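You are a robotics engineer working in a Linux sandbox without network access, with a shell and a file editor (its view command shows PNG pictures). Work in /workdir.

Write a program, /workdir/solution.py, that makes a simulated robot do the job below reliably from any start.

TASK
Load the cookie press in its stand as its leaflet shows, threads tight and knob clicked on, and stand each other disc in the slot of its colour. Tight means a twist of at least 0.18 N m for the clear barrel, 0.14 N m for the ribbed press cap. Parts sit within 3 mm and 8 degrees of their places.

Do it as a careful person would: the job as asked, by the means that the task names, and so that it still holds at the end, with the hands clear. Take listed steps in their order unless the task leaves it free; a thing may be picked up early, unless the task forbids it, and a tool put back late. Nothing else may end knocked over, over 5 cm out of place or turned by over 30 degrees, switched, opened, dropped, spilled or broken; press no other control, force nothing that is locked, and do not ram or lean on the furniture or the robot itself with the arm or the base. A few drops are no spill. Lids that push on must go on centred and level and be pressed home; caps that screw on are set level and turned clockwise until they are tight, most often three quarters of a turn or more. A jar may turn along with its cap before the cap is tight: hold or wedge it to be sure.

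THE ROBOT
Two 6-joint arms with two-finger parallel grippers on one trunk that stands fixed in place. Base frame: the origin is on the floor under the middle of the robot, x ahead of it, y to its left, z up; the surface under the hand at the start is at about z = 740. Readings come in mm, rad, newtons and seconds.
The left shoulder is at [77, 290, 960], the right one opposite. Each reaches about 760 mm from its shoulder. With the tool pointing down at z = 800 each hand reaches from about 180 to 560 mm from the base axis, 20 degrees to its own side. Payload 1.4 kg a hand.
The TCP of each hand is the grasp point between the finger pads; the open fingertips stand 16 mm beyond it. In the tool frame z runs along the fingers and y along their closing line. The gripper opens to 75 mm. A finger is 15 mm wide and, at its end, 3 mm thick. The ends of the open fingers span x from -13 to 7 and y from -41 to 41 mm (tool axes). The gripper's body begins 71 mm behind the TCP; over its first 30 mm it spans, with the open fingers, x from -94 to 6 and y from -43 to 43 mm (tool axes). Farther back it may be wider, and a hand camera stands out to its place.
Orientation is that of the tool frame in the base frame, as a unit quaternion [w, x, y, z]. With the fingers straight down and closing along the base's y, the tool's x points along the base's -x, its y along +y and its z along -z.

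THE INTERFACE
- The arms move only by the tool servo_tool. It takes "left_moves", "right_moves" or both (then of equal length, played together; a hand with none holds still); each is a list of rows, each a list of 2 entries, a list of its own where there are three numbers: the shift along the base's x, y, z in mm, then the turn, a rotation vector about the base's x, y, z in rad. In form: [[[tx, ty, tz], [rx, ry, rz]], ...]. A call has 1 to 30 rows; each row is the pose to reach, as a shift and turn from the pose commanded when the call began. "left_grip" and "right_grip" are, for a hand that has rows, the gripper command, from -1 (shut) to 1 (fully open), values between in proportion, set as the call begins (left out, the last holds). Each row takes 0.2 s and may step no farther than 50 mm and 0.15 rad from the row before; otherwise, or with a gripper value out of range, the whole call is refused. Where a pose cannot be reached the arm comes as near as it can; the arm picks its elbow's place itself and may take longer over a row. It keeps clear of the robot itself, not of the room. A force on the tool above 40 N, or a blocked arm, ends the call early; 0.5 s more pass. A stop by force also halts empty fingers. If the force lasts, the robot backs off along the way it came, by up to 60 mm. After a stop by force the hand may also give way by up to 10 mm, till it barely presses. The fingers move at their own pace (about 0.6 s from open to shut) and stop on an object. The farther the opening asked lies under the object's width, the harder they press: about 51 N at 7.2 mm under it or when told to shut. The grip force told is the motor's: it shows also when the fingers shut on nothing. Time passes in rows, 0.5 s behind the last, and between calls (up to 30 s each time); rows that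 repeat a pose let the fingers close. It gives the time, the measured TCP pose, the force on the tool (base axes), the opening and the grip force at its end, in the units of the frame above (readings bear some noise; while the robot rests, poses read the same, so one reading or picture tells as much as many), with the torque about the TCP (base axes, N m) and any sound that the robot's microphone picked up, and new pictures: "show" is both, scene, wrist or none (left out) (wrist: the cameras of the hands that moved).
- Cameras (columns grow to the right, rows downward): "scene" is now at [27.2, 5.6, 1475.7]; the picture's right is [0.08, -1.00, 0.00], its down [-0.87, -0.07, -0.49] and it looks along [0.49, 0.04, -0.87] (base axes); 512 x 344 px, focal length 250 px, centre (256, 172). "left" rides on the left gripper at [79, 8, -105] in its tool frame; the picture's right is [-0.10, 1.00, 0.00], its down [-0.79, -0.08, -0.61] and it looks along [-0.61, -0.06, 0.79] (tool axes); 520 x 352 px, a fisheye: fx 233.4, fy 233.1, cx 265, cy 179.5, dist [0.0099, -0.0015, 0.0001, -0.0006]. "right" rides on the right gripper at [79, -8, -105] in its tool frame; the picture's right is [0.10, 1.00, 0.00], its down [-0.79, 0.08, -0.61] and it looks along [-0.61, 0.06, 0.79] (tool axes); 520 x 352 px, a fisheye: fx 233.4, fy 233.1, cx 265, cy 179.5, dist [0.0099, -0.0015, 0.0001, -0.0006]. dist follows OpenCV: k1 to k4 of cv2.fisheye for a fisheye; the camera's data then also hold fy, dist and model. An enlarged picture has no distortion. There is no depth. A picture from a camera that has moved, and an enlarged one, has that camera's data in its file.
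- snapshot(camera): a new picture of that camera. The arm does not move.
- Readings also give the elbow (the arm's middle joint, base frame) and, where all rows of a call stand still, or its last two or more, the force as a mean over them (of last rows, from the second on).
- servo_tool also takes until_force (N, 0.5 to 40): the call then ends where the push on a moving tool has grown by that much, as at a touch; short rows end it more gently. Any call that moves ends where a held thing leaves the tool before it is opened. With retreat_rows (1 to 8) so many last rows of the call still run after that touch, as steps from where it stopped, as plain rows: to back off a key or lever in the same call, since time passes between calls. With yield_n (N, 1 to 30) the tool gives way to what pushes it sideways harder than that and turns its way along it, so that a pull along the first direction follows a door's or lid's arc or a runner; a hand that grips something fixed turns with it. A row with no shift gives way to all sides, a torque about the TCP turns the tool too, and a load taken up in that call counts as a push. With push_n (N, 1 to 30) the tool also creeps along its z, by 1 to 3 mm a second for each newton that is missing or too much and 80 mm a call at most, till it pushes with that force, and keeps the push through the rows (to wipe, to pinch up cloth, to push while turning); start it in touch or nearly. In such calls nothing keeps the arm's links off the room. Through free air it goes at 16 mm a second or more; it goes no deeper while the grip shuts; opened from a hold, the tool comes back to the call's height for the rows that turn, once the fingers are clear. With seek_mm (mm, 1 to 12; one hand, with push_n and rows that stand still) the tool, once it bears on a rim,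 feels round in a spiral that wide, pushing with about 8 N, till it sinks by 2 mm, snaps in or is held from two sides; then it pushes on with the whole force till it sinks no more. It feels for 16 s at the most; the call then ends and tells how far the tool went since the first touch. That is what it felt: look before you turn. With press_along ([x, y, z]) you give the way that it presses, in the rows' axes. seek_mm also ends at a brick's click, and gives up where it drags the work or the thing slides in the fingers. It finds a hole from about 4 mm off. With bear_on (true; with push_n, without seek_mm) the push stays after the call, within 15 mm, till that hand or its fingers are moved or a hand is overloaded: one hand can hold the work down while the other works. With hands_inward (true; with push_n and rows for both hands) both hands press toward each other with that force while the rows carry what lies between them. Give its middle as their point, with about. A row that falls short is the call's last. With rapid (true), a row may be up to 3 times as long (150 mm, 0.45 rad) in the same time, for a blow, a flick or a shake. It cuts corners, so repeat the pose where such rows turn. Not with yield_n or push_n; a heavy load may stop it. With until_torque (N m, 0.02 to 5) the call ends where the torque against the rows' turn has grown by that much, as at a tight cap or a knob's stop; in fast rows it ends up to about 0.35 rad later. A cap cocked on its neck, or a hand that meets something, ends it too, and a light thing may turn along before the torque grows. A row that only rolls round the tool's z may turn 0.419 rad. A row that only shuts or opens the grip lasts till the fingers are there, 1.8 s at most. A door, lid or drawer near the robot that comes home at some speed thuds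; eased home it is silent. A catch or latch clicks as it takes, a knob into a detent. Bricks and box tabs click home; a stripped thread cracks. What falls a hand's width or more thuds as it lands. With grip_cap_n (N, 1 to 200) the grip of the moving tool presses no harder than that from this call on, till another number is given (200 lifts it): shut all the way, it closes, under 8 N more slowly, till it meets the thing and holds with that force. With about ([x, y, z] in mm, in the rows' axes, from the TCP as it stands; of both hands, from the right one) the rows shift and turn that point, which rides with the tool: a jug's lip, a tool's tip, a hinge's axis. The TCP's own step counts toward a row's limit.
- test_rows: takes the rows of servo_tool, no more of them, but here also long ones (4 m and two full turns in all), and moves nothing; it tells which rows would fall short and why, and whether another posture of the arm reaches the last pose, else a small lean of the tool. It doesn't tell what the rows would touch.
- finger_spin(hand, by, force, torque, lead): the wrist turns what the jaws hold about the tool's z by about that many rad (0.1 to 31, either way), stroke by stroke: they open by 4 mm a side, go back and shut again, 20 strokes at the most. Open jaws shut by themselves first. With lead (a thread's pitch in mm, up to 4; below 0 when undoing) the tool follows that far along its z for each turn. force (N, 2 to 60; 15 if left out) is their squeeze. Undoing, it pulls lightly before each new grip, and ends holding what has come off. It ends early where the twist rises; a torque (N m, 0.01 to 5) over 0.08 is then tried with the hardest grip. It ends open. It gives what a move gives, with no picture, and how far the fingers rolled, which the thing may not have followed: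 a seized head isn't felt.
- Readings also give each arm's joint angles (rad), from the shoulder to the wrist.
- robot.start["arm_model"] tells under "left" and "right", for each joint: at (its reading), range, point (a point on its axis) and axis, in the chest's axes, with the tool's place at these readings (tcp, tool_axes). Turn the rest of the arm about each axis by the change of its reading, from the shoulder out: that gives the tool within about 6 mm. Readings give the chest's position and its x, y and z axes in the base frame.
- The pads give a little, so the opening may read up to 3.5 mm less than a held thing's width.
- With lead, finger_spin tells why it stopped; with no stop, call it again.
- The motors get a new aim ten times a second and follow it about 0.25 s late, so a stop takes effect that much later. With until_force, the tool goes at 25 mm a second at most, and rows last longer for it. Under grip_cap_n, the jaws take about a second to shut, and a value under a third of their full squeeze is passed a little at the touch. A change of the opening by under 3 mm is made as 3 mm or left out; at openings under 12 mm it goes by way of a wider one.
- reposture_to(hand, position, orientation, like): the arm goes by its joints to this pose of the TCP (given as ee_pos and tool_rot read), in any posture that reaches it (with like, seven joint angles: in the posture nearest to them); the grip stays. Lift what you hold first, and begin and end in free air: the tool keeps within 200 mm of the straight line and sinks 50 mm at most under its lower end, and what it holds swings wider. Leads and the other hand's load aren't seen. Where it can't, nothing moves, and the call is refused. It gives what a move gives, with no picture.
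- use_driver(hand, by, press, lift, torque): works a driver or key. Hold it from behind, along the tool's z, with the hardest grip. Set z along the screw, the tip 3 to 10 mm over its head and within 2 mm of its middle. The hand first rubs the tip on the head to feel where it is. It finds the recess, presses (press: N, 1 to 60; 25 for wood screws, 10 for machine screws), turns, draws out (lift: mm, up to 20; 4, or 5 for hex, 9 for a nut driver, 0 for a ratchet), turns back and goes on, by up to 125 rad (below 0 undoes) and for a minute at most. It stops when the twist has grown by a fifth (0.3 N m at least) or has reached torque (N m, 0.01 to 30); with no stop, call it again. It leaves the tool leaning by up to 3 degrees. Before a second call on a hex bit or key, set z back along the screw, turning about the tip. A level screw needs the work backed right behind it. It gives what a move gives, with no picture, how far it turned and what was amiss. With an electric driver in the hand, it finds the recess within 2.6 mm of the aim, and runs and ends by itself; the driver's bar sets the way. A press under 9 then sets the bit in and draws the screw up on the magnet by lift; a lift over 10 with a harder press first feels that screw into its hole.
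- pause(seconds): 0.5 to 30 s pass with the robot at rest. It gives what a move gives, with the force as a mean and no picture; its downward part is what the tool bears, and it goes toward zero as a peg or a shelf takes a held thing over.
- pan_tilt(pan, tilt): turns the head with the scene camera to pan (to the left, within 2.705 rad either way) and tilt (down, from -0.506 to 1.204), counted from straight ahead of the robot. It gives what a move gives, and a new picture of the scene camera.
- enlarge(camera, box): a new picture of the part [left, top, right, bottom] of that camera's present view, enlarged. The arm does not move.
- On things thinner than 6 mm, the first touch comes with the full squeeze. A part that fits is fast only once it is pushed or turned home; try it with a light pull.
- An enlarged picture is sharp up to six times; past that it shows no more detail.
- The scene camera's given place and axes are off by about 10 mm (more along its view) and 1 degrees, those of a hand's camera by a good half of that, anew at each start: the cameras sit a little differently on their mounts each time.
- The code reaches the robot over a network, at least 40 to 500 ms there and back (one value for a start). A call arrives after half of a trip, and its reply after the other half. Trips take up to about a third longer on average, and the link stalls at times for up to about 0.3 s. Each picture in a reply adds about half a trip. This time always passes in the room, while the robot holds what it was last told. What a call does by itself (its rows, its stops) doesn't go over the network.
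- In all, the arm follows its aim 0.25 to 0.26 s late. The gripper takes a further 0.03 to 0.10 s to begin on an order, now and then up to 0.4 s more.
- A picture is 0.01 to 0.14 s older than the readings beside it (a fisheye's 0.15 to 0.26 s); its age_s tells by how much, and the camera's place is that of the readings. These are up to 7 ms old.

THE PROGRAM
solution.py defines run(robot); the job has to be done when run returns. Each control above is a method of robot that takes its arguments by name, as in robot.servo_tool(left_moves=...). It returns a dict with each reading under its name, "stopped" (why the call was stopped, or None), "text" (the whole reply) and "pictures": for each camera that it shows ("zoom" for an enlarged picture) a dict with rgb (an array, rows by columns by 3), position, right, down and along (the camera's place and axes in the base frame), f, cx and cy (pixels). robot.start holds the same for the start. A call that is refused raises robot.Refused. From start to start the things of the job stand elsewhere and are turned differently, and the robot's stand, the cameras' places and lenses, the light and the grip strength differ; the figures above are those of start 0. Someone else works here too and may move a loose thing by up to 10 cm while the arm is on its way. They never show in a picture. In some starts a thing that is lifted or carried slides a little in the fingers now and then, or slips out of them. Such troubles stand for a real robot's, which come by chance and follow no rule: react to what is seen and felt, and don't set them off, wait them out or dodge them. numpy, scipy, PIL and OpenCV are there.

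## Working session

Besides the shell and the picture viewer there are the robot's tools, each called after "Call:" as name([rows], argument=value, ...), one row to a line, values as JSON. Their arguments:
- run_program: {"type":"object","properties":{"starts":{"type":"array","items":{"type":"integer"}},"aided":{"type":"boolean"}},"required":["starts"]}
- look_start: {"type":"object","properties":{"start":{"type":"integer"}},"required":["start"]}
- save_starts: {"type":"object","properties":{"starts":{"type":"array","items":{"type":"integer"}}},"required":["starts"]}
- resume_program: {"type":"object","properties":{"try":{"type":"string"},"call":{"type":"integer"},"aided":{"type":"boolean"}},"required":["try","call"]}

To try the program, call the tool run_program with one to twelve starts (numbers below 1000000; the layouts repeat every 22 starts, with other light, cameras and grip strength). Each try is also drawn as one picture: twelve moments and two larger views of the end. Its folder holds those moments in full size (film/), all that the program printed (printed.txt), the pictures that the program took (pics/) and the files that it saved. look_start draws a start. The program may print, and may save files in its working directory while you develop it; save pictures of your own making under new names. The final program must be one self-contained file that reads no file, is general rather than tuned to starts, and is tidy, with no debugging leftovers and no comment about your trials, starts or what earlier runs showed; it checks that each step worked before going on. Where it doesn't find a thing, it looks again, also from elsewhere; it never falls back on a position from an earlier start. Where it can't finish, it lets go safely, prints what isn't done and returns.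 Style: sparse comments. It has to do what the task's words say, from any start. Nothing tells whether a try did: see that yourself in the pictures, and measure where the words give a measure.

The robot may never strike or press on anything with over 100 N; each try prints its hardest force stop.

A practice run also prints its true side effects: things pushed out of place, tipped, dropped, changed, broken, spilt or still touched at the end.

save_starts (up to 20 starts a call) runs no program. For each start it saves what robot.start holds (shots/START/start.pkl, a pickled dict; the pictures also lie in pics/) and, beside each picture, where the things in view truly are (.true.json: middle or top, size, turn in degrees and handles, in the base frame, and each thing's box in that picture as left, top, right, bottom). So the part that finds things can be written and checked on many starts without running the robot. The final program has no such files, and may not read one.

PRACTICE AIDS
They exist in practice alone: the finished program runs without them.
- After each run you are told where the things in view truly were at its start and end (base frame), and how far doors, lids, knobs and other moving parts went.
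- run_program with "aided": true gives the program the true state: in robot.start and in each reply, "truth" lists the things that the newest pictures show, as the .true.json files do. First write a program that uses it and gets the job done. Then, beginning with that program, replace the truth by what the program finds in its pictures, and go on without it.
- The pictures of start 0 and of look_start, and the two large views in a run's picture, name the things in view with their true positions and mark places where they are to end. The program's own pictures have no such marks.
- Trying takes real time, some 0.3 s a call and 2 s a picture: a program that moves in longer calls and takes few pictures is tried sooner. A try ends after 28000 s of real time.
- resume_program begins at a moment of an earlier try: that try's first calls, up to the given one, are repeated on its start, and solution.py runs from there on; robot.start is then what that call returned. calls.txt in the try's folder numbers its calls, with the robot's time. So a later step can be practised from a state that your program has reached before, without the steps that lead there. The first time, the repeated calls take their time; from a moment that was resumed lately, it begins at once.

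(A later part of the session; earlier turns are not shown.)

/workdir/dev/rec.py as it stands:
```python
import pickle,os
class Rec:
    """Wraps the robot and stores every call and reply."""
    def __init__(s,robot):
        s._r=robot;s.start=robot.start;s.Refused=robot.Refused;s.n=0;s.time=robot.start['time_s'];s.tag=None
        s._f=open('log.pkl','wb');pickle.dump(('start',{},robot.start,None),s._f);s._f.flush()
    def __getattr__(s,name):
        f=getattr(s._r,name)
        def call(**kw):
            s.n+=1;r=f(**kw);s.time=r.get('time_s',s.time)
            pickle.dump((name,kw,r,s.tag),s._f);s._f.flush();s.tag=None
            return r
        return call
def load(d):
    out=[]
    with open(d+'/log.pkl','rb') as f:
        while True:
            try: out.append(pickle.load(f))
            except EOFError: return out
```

View /tmp/a.png

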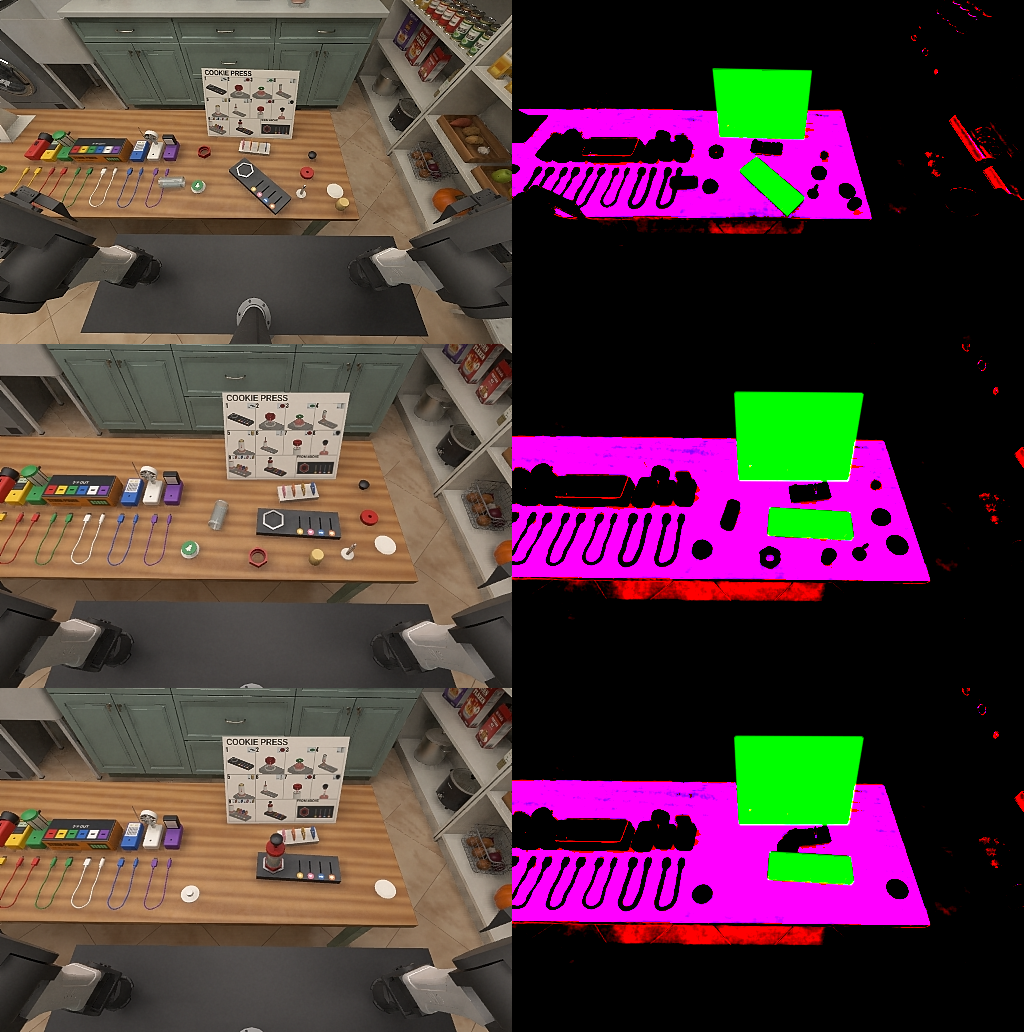

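```bash
cd /workdir && grep -c " ok " /tmp/synth1.txt; grep -v " ok " /tmp/synth1.txt | head; ps aux | grep python | head -5; cat src/survey.py
```

```text
82
agent    12664  0.0  0.0   4320  2668 ?        S    09:45   0:00 grep python
from world import *
from scipy.optimize import linear_sum_assignment

# ranges of: warmth (0 grey, 1 as the table), pinkness, and brightness against the table
TONES = {
    'table': ((0.72, 1.45), (-0.16, 0.2), (-0.7, 0.35)),
    'slate': ((-0.7, 0.25), (-0.25, 0.3), (-2.5, -0.05)),
    'black': ((-0.7, 0.6), (-0.3, 0.4), (-3.5, -0.25)),
    'white': ((-0.5, 0.35), (-0.2, 0.2), (0.22, 1.2)),
    'paper': ((-0.5, 0.25), (-0.14, 0.18), (0.05, 1.2)),
    'milky': ((-0.5, 0.5), (-0.2, 0.2), (-0.15, 0.4)),
    'dough': ((0.45, 1.45), (-0.7, -0.27), (-0.3, 0.9)),
    'grey': ((-0.5, 0.65), (-0.25, 0.3), (-2.0, 1.2)),
    'red': ((0.5, 4), (0.62, 5), (-2.5, 0.3)),
    'green': ((-2, 0.5), (-5, -0.9), (-1, 0.9)),
    'pink': ((-0.6, 0.7), (0.4, 1.8), (-0.5, 0.7)),
    'blue': ((-6, -0.9), (-1.2, 0.8), (-1, 0.8)),
    'yellow': ((1.2, 4), (-2.2, -0.45), (-0.5, 0.9)),
    'orange': ((1.45, 4), (-0.3, 0.85), (-0.6, 0.6)),
}


def chroma(rgb):
    l = np.log(rgb + 8.0)
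    return np.stack([l[..., 0] - l[..., 1], l[..., 2] - l[..., 1], l[..., 1]], -1)


def inside(view, uv):
    return (uv > 1).all(-1) & (uv < [view.w - 2, view.h - 2]).all(-1)


class Palette:
    """Tells colours apart against those of the table and of white things, as one camera shows them."""

    def __init__(self, view, other=None):
        uv = view.px(lattice((250, -350, TABLE), (900, 350, TABLE), 6))
        seen = chroma(sample(smooth(view, 0.8), uv[inside(view, uv)]))
        self.table = np.median(seen[seen[:, 0] - seen[:, 1] > 0.4], 0)
        pale = seen[(seen[:, 2] > self.table[2] + 0.2) & (seen[:, 1] > self.table[1] + 0.15)]
        self.grey = np.median(pale, 0) if len(pale) > 20 else self.table + [-0.22, 0.27, 0.43]
        if other is not None:
            self.grey = self.table + other.grey - other.table

    def tones(self, rgb):
        c = chroma(rgb) - [*self.grey[:2], self.table[2]]
        a, b = (self.table - self.grey)[:2] / np.sum((self.table - self.grey)[:2]**2)
        return c @ np.array([[a, -b, 0], [b, a, 0], [0, 0, 1]])

    def share(self, tones, name):
        low, high = np.array(TONES[name]).T
        return np.clip(np.minimum(tones - low, high - tones) / (0.2, 0.1, 0.16) + 0.5, 0, 1).prod(-1).astype(np.float32)


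def cylinder(r, z0, z1):
    return np.vstack([spokes(20) * r + z * UP for z in (z0, z1)])


def paint(view, T, pieces, corner=(0, 0), size=None):
    """The pixels that convex pieces at T cover."""
    mask = np.zeros(size or (view.h, view.w), np.uint8)
    for piece in pieces:
        uv = ((view.px(apply(T, piece)) - corner) * 8).clip(-3e4, 3e4).astype(np.int32)
        cv2.fillConvexPoly(mask, cv2.convexHull(uv), 255, cv2.LINE_AA, 3)
    return mask.astype(np.float32) / 255


def grown(mask, pixels):
    return cv2.dilate(mask, cv2.getStructuringElement(cv2.MORPH_ELLIPSE, (2 * int(pixels) + 1,) * 2))


class Sheet:
    """One picture of the table, and what has been explained in it."""

    def __init__(self, view, palette):
        self.view, self.palette = view, palette
        self.tones = palette.tones(smooth(view, 0.6))
        self.wood = palette.share(self.tones, 'table')
        self.taken = np.zeros_like(self.wood)

    def scale(self, p):
        return self.view.f / np.linalg.norm(p - self.view.T[:3, 3])

    def claim(self, T, pieces, margin=2):
        self.taken = np.maximum(self.taken, grown(paint(self.view, T, pieces), margin * self.scale(T[:3, 3])))

    def oddness(self, T, pieces):
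        """Where pieces of one colour lie in the picture, and how unlike that colour each pixel is."""
        area = paint(self.view, T, pieces)
        usual = np.median(self.tones[area > 0.5], axis=0) if area.max() > 0.5 else 0
        return area, np.clip(np.linalg.norm((self.tones - usual) / (0.7, 0.45, 0.4), axis=-1) * 2 - 1.5, 0, 1).astype(np.float32)

    def spot(self, tone, pieces, rests, allowed, on_wood=True, stand=None):
        """Places where pieces in one of their resting poses cover a patch of the tone, with a score for each."""
        view, found = self.view, []
        share = self.palette.share(self.tones, tone)
        if stand is not None:
            area, odd = self.oddness(stand, [STAND])
            share = np.where(area > 0.1, odd * (1 - self.wood) if tone in ('black', 'milky', 'grey') else share, share)
        share = share * (1 - self.taken)
        ground = (self.wood if on_wood else 1 - share) * (1 - self.taken) + 0.6 * self.taken - share
        points = np.vstack(pieces)
        middle = (points.min(0) + points.max(0)) / 2
        size = np.ptp(points, axis=0).max()
        gap = np.ones((1 + 2 * int(size * self.scale([450, 0, TABLE]) / 45),) * 2)
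        patches = cv2.morphologyEx((share > 0.5).astype(np.uint8), cv2.MORPH_CLOSE, gap)
        _, _, stats, centres = cv2.connectedComponentsWithStats(patches)
        for box, uv in zip(stats[1:], centres[1:]):
            k = self.scale(view.hit(uv, TABLE))
            if box[4] < 0.02 * (size * k)**2 or not allowed(view.hit(uv, TABLE), max(box[2:4]) / k / 2):
                continue
            for rest in rests:
                anchor = apply(rest, middle)
                T, reach = pose(view.hit(uv, anchor[2]) - anchor) @ rest, max(box[2:4]) // 2 + 3
                for _ in range(3):
                    at = view.px(apply(T, middle))
                    half = int(min(np.abs(view.px(apply(T, points)) - at).max() + 9 * k + 2, 400))
                    corner = at.round() - half
                    body = paint(view, T, pieces, corner, (2 * half + 1,) * 2)
                    band = grown(body, max(6 * k, 2)) - grown(body, 1)
                    crop = [cv2.getRectSubPix(cv2.copyMakeBorder(m, 1, 1, 1, 1, cv2.BORDER_CONSTANT, value=0),
                                              (2 * (half + reach) + 1,) * 2, tuple(at.round() + 1)) for m in (share + 0.5 * self.taken, ground)]
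                    score = sum(w * cv2.matchTemplate(c, m / (m.sum() + 1e-6), cv2.TM_CCORR)
                                for w, c, m in zip((0.65, 0.35), crop, (body, band)))
                    _, best, _, step = cv2.minMaxLoc(score)
                    T = pose(view.hit(at + step - reach, anchor[2]) - anchor) @ rest
                    if best < 0.25 or np.abs(np.array(step) - reach).max() < 3:
                        break
                    reach = reach // 3 + 2
                if allowed(apply(T, middle), 0):
                    found.append((best, T, view))
        return found


def turned(rest, step, span=360):
    return [pose(TABLE * UP, rz(np.radians(a))) @ rest for a in range(0, span, step)]


LEAFLET = np.array([[0, -210, 0], [0, 210, 0], [152, 210, 260], [152, -210, 260]], float)
HOLDER = box((-72, 72), (-32, 32), (0, 18))
STAND = box((-140, 140), (-48, 48), (0, DECK))
RING_WALL = [np.vstack([hexagon(flats, z)[[i - 1, i]] for flats in (56.5, 42) for z in (0, 21)]) for i in range(6)]

# for each part: its tone, the pieces that show it, and the ways it can rest on the table
LOOKS = {
    'press cap': ('red', [cylinder(29, 0, 16)], turned(pose(), 360)),
    'nozzle ring': ('red', RING_WALL, turned(pose(), 15, 60)),
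    'tree disc': ('green', [cylinder(24, 0, 3)], turned(pose(18 * UP), 360)),
    'palm knob': ('black', [cylinder(19, 14, 25), cylinder(11.6, 0, 14)], turned(pose(), 360)),
    'dough log': ('dough', [cylinder(19, 0, 50)], turned(pose(), 360)),
    'clear barrel': ('milky', [cylinder(24, 0, 95)], turned(pose(24 * UP, ry(np.pi / 2)), 12, 180) + turned(pose(), 360)),
    'piston': ('white', [cylinder(20, 0, 6.6)], turned(pose(), 360)),
    **{name: (tone, [cylinder(24, 0, 3)], []) for name, tone in zip(SPARES, ('yellow', 'pink', 'blue', 'orange'))},
}


def leaflet_shape():
    s = Shape()
    a, b, c, d = LEAFLET
    s.fixed = [line(a, b, [-1, 0, -1], COOL, 40), line(c, d, [1, 0, 1], BRIGHT, 10, 0.2)]
    for foot, top, k in ((a, d, -1), (b, c, 1)):
        knee = 0.7 * foot + 0.3 * top
        s.fixed += [line(foot, knee, [0, k, 0], COOL, 12), line(knee, top, [0, k, 0], BRIGHT, 8, 0.3)]
    return s


def holder_shape():
    s = Shape()
    box_sides(s, rectangle(72, 32), 0, 18, BLUE, 14, weight=0.7)
    s.solids = [prism(rectangle(71, 31), 0.4, 17.6)]
    s.fixed = [outline(rectangle(2.6, 23, (x, 0)) + 18 * UP, DARK, 5, 0.5)[np.r_[2, 5:10, 12, 15:20]] for x in POCKETS]
    return s


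FINE = (6, 4, 2.5, 1.5, 1, 0.6)


def best_of(found, shape, prior, keep=4, reaches=(6, 4, 2.5, 2, 1.5), trust=0.4, leaning=False):
    """Fits the likeliest places to the edges in the picture; gives the score and the pose of the best."""
    results, free = [], np.array([1, 1, leaning, leaning, leaning, 1])
    for score, T, view in sorted(found, key=lambda f: -f[0])[:keep]:
        if score > 0.35:
            fix = refine(shape, [view], T, prior, reaches=reaches)
            results.append((score + trust * fix.support, nudge(T, between(T, fix.T) * free * (fix.support > 0.3))))
    return max(results, key=lambda r: r[0], default=(0.0, None))


HUES = {name: spokes(1, np.radians(angle))[0, :2] for name, angle in zip(SPARES, (-25, 70, 180, 12))}


def hue_of(palette, view, points, weaker=65):
    """The strongest colour among these points, as warmth and pinkness."""
    uv = view.px(points)
    ok = inside(view, uv)
    if ok.sum() < 0.5 * len(uv):
        return np.zeros(2)
    tones = palette.tones(sample(smooth(view, 0.6), uv[ok]))[:, :2]
    strength = np.linalg.norm(tones, axis=1)
    return tones[strength >= np.percentile(strength, weaker)].mean(0)


def pair_up(names, hues):
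    """Which of the hues belongs to each of the named discs."""
    wanted, hues = np.array([HUES[n] for n in names]), np.array(hues)
    rows, columns = linear_sum_assignment(-wanted @ (hues / np.maximum(np.linalg.norm(hues, axis=1, keepdims=True), 0.5)).T)
    return {names[r]: c for r, c in zip(rows, columns)}


def rim_hue(palette, view, T):
    """The colour of the near rim of a disc that stands at T, low enough to have its stand behind it."""
    eye = apply(inv(T), view.T[:3, 3]) * [1, 1, 0]
    rim = spokes(90) * 23
    rim = rim[(np.abs(rim @ T[2, :3] + 2) < 7) & (rim @ np.cross(T[2, :3], UP) * (eye @ np.cross(T[2, :3], UP)) > 0)]
    return hue_of(palette, view, apply(T, np.vstack([rim + z * UP for z in np.arange(-2.5, 6, 0.5)])), 85)


def tone_share(palette, view, points, blocks, tone):
    """How many of those of the points that are in sight show the tone."""
    uv = view.px(points[~hidden(points, view.T[:3, 3], blocks)])
    uv = uv[inside(view, uv)]
    return palette.share(palette.tones(sample(smooth(view, 0.8), uv)), tone).mean() if len(uv) > 3 else np.nan


def suits(name, hue):
    return hue @ HUES[name] > max(0.75 * np.linalg.norm(hue), 0.4)


def in_area(p, margin):
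    return 150 - margin < p[0] < 850 + margin and -560 - margin < p[1] < 560 + margin


class Survey:
    """Reads the head camera's pictures into the world."""

    def __init__(self, robot, world):
        self.robot, self.world, self.belief = robot, world, world.belief
        self.stand_shape, self.holder_shape = stand_shape(), holder_shape()
        self.pictures = self.sheets = self.claims = self.palette = self.bystanders = None

    def shoot(self, pan):
        wide = self.robot.pan_tilt(pan=pan, tilt=1.03)['pictures']['scene']
        view = View(wide)
        self.pictures = [wide]
        for sides in ((-60, 480), (-480, 60)):
            uv = view.px(box((180, 780), sides, (TABLE, TABLE + 30)))
            low, high = np.maximum(uv.min(0), 0), np.minimum(uv.max(0), [view.w, view.h])
            self.pictures.append(self.robot.enlarge(camera='scene', box=np.r_[low, high].round().tolist())['pictures']['zoom'])

    def camera(self, x=None):
        return nudge(View(self.pictures[0]).T, (self.belief.x if x is None else x)[Belief.HEAD])

    def read(self, *held):
        views = [View(p, self.camera()) for p in self.pictures]
        self.palette = self.palette or Palette(views[0])
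        self.sheets, self.claims = [Sheet(v, self.palette) for v in views], []
        self.find_leaflet()
        self.find_table()
        if not self.find_stand():
            return False
        self.find_holder()
        parts = [p for p in map(self.world.parts.get, LOOKS) if p not in held]
        self.fill_pockets([p for p in parts if not p.astray], self.hue_at)
        for part in sorted(parts, key=lambda p: p.astray):
            if part not in self.world.pockets.values():
                self.find_part(part)
        self.fill_pockets([p for p in parts if p.T is None and not p.disowned], self.hue_at)
        self.find_clutter()
        return True

    def claim(self, T, pieces, margin=2, owner=None):
        self.claims.append((T, pieces, margin, owner))
        for sheet in self.sheets:
            sheet.claim(T, pieces, margin)

    def close_up(self, points):
        uv = self.sheets[0].view.px(points)
        half = np.maximum(np.ptp(uv, axis=0).max() / 2 + 8, 30) * np.array([1.5, 1])
        middle = np.clip((uv.min(0) + uv.max(0)) / 2, half, self.pictures[0]['rgb'].shape[1::-1] - half)
        reply = self.robot.enlarge(camera='scene', box=np.r_[middle - half, middle + half].round().tolist())
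        return View(reply['pictures']['zoom'], self.camera())

    def spots(self, tone, pieces, rests):
        return [f for sheet in self.sheets[1:] for f in sheet.spot(tone, pieces, rests, self.on_table)]

    def on_table(self, p, margin):
        return in_area(p, margin) and cv2.pointPolygonTest(self.world.table, tuple(p[:2]), True) > -margin - 5

    def find_leaflet(self):
        rests = [pose(TABLE * UP, rz(a)) for a in np.arange(-0.3, 0.31, 0.1)]
        found = self.sheets[0].spot('paper', [LEAFLET], rests, lambda p, m: 400 < p[0] < 1500 and abs(p[1]) < 700, False)
        score, T = best_of(found, leaflet_shape(), spread(25, 2, 1.5, 8), reaches=(60, 40, 25, 14, 9, 6))
        if score > 0.6:
            board = np.array([(-6 + 152 * a, y, 262 * a) for a in np.linspace(0, 1, 22) for y in np.linspace(-215, 215, 30)])
            self.world.fixtures['leaflet'] = apply(T, board)
            self.claim(T, [LEAFLET], 5, 'leaflet')

    def find_table(self):
        sheet = self.sheets[0]
        wood = (sheet.wood > 0.5) & (sheet.tones[..., 2] > -0.28)
        wood = cv2.morphologyEx(wood.astype(np.uint8), cv2.MORPH_OPEN, np.ones((3, 3)))
        _, labels = cv2.connectedComponents(wood)
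        uv = sheet.view.px(lattice((280, -300, TABLE), (600, 300, TABLE), 20)).astype(int)
        top = np.bincount(labels[uv[:, 1], uv[:, 0]], minlength=2)[1:].argmax() + 1
        P = sheet.view.hit(np.argwhere(labels == top)[:, ::-1], TABLE)
        self.world.table = cv2.convexHull(P[(P[:, 0] < 1100) & (np.abs(P[:, 1]) < 900), :2].astype(np.float32))

    def find_stand(self):
        wide = self.sheets[0]
        found = sorted(wide.spot('slate', [STAND], turned(pose(), 10, 180), self.on_table), key=lambda f: -f[0])[:2]
        views = [s.view for s in self.sheets[1:]]
        placed_parts = [s for p in self.world.parts.values() if p.seat is not None for s in placed(p.T, [p.planes])]
        unsure = spread(15, 20, 1, 6) if self.belief.stand0 is None else spread(8, 2, 0.3, 6)
        fixes = [refine(self.stand_shape, views, T @ pose(R=rz(a)), unsure, placed_parts, (9, 9, 6, 4, 2.5, 2, 1.5))
                 for score, T, _ in found if score > 0.45 for a in (0, np.pi)]
        best = max(fixes, key=lambda f: f.count, default=None)
        if best is None or best.support < 0.3:
            return False
        if self.belief.stand0 is None or np.linalg.norm(between(self.belief.stand(), best.T) * [1, 1, 0, 0, 0, 150]) > 9:
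            self.belief.reset_stand(level(best.T))
            prior, update = self.belief.sight(self.camera, self.belief.stand, np.zeros((6, 6)))
            update(refine(self.stand_shape, views, best.T, prior, placed_parts, (2.5, 2, 1.5), self.belief.stand()))
            for sheet in self.sheets:
                sheet.view.T = self.camera()
        stand = self.belief.stand()
        self.world.settle()
        for part in self.world.lodgers.values():
            self.claim(part.T, [part.body], 3)
        self.claim(stand, [cylinder(38, 0, 30) + SOCKET * [1, 1, 0]], 3)
        for sheet in self.sheets:
            sheet.claim(stand, [STAND], 3)
        if not self.world.slots:
            hues = [max((hue_of(self.palette, v, apply(stand, spokes(16) * 8 + [x, -36, DECK])) for v in views),
                        key=np.linalg.norm) for x in SLOTS]
            self.world.slots = pair_up(list(HUES), hues)
        return True

    def find_holder(self):
        world = self.world
        score, T = best_of(self.spots('white', [HOLDER], turned(pose(), 10, 180)), self.holder_shape, spread(5, 1, 0.3, 6))
        if score > 0.65 and world.holder is None:
            world.holder = level(T)
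        elif score > 0.65:
            T = level(T if T[:3, 0] @ world.holder[:3, 0] > 0 else T @ pose(R=rz(np.pi)))
            x, y, _, _, _, turn = np.abs(between(pose(), inv(world.holder) @ T))
            if x > 45 or y > 12 or turn > 0.12:
                world.holder = T
        if world.holder is not None:
            self.claim(world.holder, [HOLDER, box((-57, 57), (-22, 22), (18, 53))], 6, 'holder')

    def hue_at(self, T):
        face = np.vstack([spokes(24) * r + 1.5 * UP for r in (15, 20, 23)])
        return max((hue_of(self.palette, s.view, apply(T, face[face[:, 0] < -4])) for s in self.sheets[1:]), key=np.linalg.norm)

    def fill_pockets(self, parts, hue_at):
        """Looks for the loose discs among these parts in the holder's free pockets."""
        world = self.world
        lost = [p.name for p in parts if p.name in HUES and world.loose(p) and world.holder is not None]
        free = [k for k in range(4) if k not in world.pockets and lost]
        hues = [hue_at(world.holder @ pocket(k)) for k in free]
        for name, i in pair_up(lost, hues).items() if lost else ():
            if suits(name, hues[i]):
                world.pockets[free[i]] = world.parts[name]
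        world.settle()

    def find_part(self, part):
        tone, pieces, rests = LOOKS[part.name]
        if part.seat is None and part.astray:
            self.seek(part, [s.view for s in self.sheets], self.close_up, self.palette)
        elif part.seat is None:
            score, T = best_of(self.spots(tone, pieces, rests), part.shape, spread(5, 1, 0.3, 6))
            part.found_at(T if score > 0.6 else None)
        if part.T is not None:
            self.claim(part.T, pieces + [cylinder(7, 0, part.height)], 3, part.name)

    def stray_spots(self, part, view, palette, leans, step, allowed):
        """Rough places for a part at these leans, on whatever may bear it."""
        tone, pieces, _ = LOOKS[part.name]
        if part.name == 'piston':
            tone, pieces = 'grey', pieces + [cylinder(6, 7, 67)]
        sheet = Sheet(view.reduced(min(1.5 * (view.T[2, 3] - TABLE) / view.f, 1)), palette)
        for T, claimed, margin, owner in self.claims:
            if owner != part.name and not (owner == 'holder' and part.name in HUES and part.disowned):
                sheet.claim(T, claimed, margin)
        rests = [pose((TABLE + z) * UP) @ part.resting(lean, yaw) for z in (0, 20) for lean in leans
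                 for yaw in range(0, 360 if lean % 180 else 1 + 59 * (len(part.likes) == 6), step)]
        found = []
        for score, T, _ in sheet.spot(tone, pieces, rests, allowed, False, self.belief.stand()):
            low, centre = apply(T, part.body)[:, 2].min(), part.centre(T)
            under = [self.world.ground(centre[None], margin)[0] for margin in (-6, 6)]
            if under[0] - 5 < low < under[1] + 5:
                sight = centre - view.T[:3, 3]
                found.append((score, pose((under[int(low > TABLE + 5)] - low) / sight[2] * sight) @ T, view))
        return found

    def stray_poses(self, part, view, palette, centre):
        """The poses, each with a score, in which a close picture may show a part near this point."""
        def near(p, margin):
            return np.linalg.norm(p - centre) < 70 + margin

        found, results = self.stray_spots(part, view, palette, part.rests, 15, near), []
        for rest in {tuple(f[1][2, 2:].round(1)) for f in found}:
            alike = [f for f in found if tuple(f[1][2, 2:].round(1)) == rest]
            results.append(best_of(alike, part.shape, spread(5, 2, 3, 8), 6, FINE, 0.8))
        if max((r[0] for r in results), default=0) < 1.25:
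            found = self.stray_spots(part, view, palette, range(20, 91 if part.either_way else 170, 20), 24, near)
            score, T = best_of(found, part.shape, spread(5, 3, 10, 10), 12, FINE, 0.8, True)
            results.append((score - 0.12, T))
        return [r for r in results if r[1] is not None]

    def seek(self, part, views, close_up, palette):
        """Looks closely for a part that may lie any way up."""
        rough = [f for view in views for f in self.stray_spots(part, view, palette, part.rests, 30, self.on_table)
                 if f[0] > 0.42 and not self.stood_there(part.centre(f[1]))]
        results = []
        for _ in range(4):
            if rough and max((r[0] for r in results), default=0) < 1.25:
                T = max(rough, key=lambda f: f[0])[1]
                rough = [f for f in rough if np.linalg.norm(part.centre(f[1]) - part.centre(T)) > 45]
                results += self.stray_poses(part, close_up(apply(T, part.body)), palette, part.centre(T))
        score, T = max(results, key=lambda r: r[0], default=(0, None))
        part.results = results
        needed = {'clear barrel': 0.8, 'dough log': 0.95}.get(part.name, 1.0) - 0.08 * min(part.hunts, 2)
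        part.found_at(T if score > needed else None)
        part.rivals = [S for s, S in results if s > max(score - 0.22, 0.5) and S is not T
                       and np.linalg.norm(part.centre(S) - part.centre(T)) < 45]

    def stood_there(self, p):
        """Whether something that is no part of the job was seen at this point when all parts were accounted for."""
        return self.bystanders is not None and sample(self.bystanders[1], self.bystanders[0].px(p[None])).item() > 0.6

    def find_clutter(self):
        """Whatever else stands on the table, as high as its outline in the picture allows."""
        low = []
        self.world.track_rest()
        if self.world.rest is not None:
            self.claim(self.world.rest, [cylinder(30, 0, 18)], 4)
            low.append(apply(self.world.rest, np.vstack([shell(30, 0, 3), shell(12, 3, 15)])))
        coaster = [cylinder(34, 0, 4)]
        for score, T, _ in self.spots('white', coaster, turned(pose(), 360)):
            if score > 0.65:
                self.claim(T, coaster, 4)
                low.append(apply(T, shell(34, 0, 4)))
        sheet = self.sheets[0]
        other = cv2.blur(((sheet.wood < 0.3) & (sheet.taken < 0.3)).astype(np.float32), (2, 2))
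        if self.bystanders is None and all(p.T is not None for p in self.world.parts.values()):
            leaflet = sum(paint(sheet.view, T, pieces) for T, pieces, _, owner in self.claims if owner == 'leaflet')
            self.bystanders = sheet.view, cv2.erode(other, np.ones((3, 3))) + leaflet
        ground = lattice((210, -600, TABLE), (900, 700, TABLE), 9)
        ground = ground[[cv2.pointPolygonTest(self.world.table, tuple(p[:2]), True) > 14 for p in ground]]
        columns = ground[:, None] + np.arange(1, 150, 9)[:, None] * UP
        filled = np.cumprod(sample(other, sheet.view.px(columns))[..., 0] > 0.6, axis=1).astype(bool)
        self.world.fixtures['clutter'] = np.vstack([columns[filled]] + low)


def thread_scores(view, T):
    """How well the barrel's end at the origin of T shows a thread that starts 1.5 or 3 mm in, for each angle of that start."""
    eye = apply(inv(T), view.T[:3, 3])
    a, z = np.arctan2(eye[1], eye[0]) + np.radians(np.arange(-50, 51, 2)), np.arange(-6, 18, 0.1)[:, None]
    wall = np.stack(np.broadcast_arrays(24 * np.cos(a), 24 * np.sin(a), z), -1)
    strip = sample(smooth(view, 1.0, True), view.px(apply(T, wall)))
    step = np.median(np.linalg.norm(strip[6:106] - strip[:100], axis=2), axis=1)
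    rim = np.argmax(step > 0.5 * step.max())
    rim += step[rim:rim + 6].argmax() + 3
    blue = strip[..., 2]
    lines = np.tanh((blue - np.maximum(np.roll(blue, 13, 0), np.roll(blue, -13, 0))) / 12)
    helix = rim + ((a / (2 * np.pi) - np.arange(60)[:, None] / 60) % 1 * 30).round().astype(int)
    return [np.max([(lines[helix + k, np.arange(len(a))] + lines[helix + k + 30, np.arange(len(a))]).mean(1)
                    for k in (gap - 3, gap, gap + 3)], axis=0) for gap in (15, 30)]


def uprightness(part, foot_view, top_view):
    """Above zero if the barrel's ends are as its pose has them: the thread starts farther from the rim at the top."""
    right = wrong = 0
    for T in swivelled(part.T, part.centre(), range(-4, 5)):
        foot = thread_scores(foot_view, T)
        top = np.roll(np.flip(thread_scores(top_view, T @ part.flip), 1), 1, 1)
        right, wrong = max(right, (foot[0] + top[1]).max()), max(wrong, (foot[1] + top[0]).max())
    return right - wrong
```

```bash
cd /workdir && cat /tmp/q.py; cat dev/devjob.py; cat dev/env
```

```text
from devjob import *
from rec import load
import survey
ims=[]
def show(run,n,state):
    j,log=offline(run,state);i=max(i for i,l in enumerate(log[:n+1]) if l[0]=='pan_tilt')
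    S=j.survey;S.pictures=[log[i][2]['pictures']['scene']]+[log[i+a][2]['pictures']['zoom'] for a in (1,2)]
    print(run,'holder before',None if j.world.holder is None else j.world.holder[:2,3].round())
    views=[View(p,S.camera()) for p in S.pictures];S.sheets,S.claims=[Sheet(v,S.palette) for v in views],[]
    S.find_leaflet();S.find_table();print(S.palette.table,S.palette.grey,'leaflet',[c[0][:3,3].round() for c in S.claims],'table',j.world.table.reshape(-1,2).min(0),j.world.table.reshape(-1,2).max(0))
    S.find_stand();f=S.spots('white',[HOLDER],turned(pose(),10,180));print(sorted([(round(a,2),b[:2,3].round().tolist()) for a,b,_ in f])[-3:],best_of(f,S.holder_shape,spread(5,1,.3,6))[0])
    s=S.sheets[0];ims.append(np.hstack([s.view.rgb,np.uint8(255*np.dstack([s.wood,s.taken,(s.wood>.5)&(s.tones[...,2]>-.28)]))]))
show('041_start121',12,19)
for n in (12,58,166,250): 
    show('041_start116',n,n)if n>20 else show('041_start116',n,19)
Image.fromarray(np.vstack([ims[0],ims[1],ims[-1]])).save('/tmp/a.png')
import sys;sys.path[:0]=['/workdir/src','/workdir/dev']
from job import *
from rec import Rec
from bundle import crop
import pickle,glob,os,time,traceback
from PIL import Image
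def fmt(w):
    if isinstance(w,np.ndarray) and w.shape==(6,): return '[%.1f %.1f %.1f|%.1f %.1f %.1f]'%(*w[:3],*np.degrees(w[3:]))
    if isinstance(w,np.ndarray): return str(w.round(1).tolist())
    if isinstance(w,(float,np.floating)): return '%.2f'%w
    return str(w)[:330]
SKIP={'either_way','results','claims','rests','lag','radius','height','robot','belief','world','survey','arms','parts','shape','grips','points','body','planes','cover','likes','stand_shape','holder_shape','sheets','load','reply','lens','log','k','force','stand_points','lodgers','pockets','taken','flip'}
class Dev(Job):
    def __init__(s,robot):
        super().__init__(robot);s.log=open('notes.txt','w');s.k=0;os.makedirs('fits',exist_ok=True)
    def note(s,*w,fix=None,shape=None,view=None,blocks=(),was=None,prior=None,arm=None):
        t=f'{s.robot.n:3d} {s.robot.time:5.0f} '+' '.join(map(fmt,w))
        if fix is not None:
            t+=f' sup {fix.support:.2f}/{fix.count} '+fmt(between(was,fix.T));s.k+=1
            Image.fromarray(crop(view,shape,fix.T,blocks)).save(f'fits/{s.robot.n:03d}_{s.k}_{w[0].replace(" ","_")}.jpg',quality=88)
            with open('fits.pkl','ab') as f: pickle.dump((s.robot.n,w[0],{k:v for k,v in view.__dict__.items() if k!='blurred'},fix.T,was,blocks,dict(prior=prior,cov=fix.cov,support=fix.support,x=s.belief.x.copy(),arm=arm and {k:np.copy(getattr(arm,k)) for k in('side','q','way','bend','mount','width','command')})),f)
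        print(t,file=s.log,flush=True)
    def objects(s): return [s,s.belief,s.world,s.survey,*s.arms,*s.world.parts.values()]
    def save(s,label):
        st=[{k:v for k,v in o.__dict__.items() if k not in SKIP} for o in s.objects()]
        loads=[a.load and (a.load[0].name,a.load[1],a.load[0].grips.index(s.taken.grip),s.taken.like) for a in s.arms]
        pickle.dump((st,loads,s.robot.n,[{k:p.name for k,p in d.items()} for d in (s.world.lodgers,s.world.pockets)]),open(f'state_{s.robot.n:03d}_{s.robot.time:.1f}.pkl','wb'));s.note('== save',label)
    def restore(s,f):
        data,loads,n,lodgers=pickle.load(open(f,'rb'))
        for o,d in zip(s.objects(),data): o.__dict__.update({k:v for k,v in d.items() if k not in SKIP})
        if getattr(s.survey,'rest',None) is not None and s.world.rest is None: s.world.rest=s.survey.rest
        for a,l in zip(s.arms,loads):
            a.load=l and (s.world.parts[l[0]],l[1])
            if l: s.taken=Option(0,a,a.load[0].grips[l[2]],l[3])
        s.world.lodgers,s.world.pockets=({k:s.world.parts[p] for k,p in d.items()} for d in lodgers)
        s.robot.n=n;s.note('restored',f)
def make(robot,cls=None,state=None):
    """A job for a fresh start, or for a resumed one."""
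    r=Rec(robot);t=robot.start['time_s']
    if t==0: return (cls or Dev)(r),False
    st=os.getcwd().split('start')[-1]
    fs=[f for f in glob.glob(f'/workdir/runs/*_start{st}/state_*.pkl') if -.1<t-float(f[:-4].split('_')[-1])<25]
    now=robot.start
    fs=[f for f in sorted(fs,key=lambda f:(float(f[:-4].split('_')[-1]),f)) if np.abs(pickle.load(open(f,'rb'))[0][4]['read'][:3,3]-now['left_ee_pos']).max()<3]
    first=[d for d in sorted(glob.glob(f'/workdir/runs/*_start{st}/log.pkl')) if os.path.getsize(d)>1e5 and pickle.load(open(d,'rb'))[2]['time_s']==0][-1]
    r.start=pickle.load(open(first,'rb'))[2]
    j=(cls or Dev)(r);j.restore(state or fs[-1])
    for a in j.arms: a.take(now)
    return j,True
def offline(run,n=None):
    """The job as saved in a run, at the last save up to call n."""
    from rec import load
    d=glob.glob('/workdir/runs/'+run)[-1];log=load(d)
    class R: start=log[0][2];n=0;time=0
    cwd=os.getcwd();os.makedirs('/tmp/off',exist_ok=True);os.chdir('/tmp/off');j=Dev(R)
    j.restore([f for f in sorted(glob.glob(d+'/state_*')) if n is None or int(f.split('_')[-2])<=n][-1]);os.chdir(cwd)
    return j,log
```

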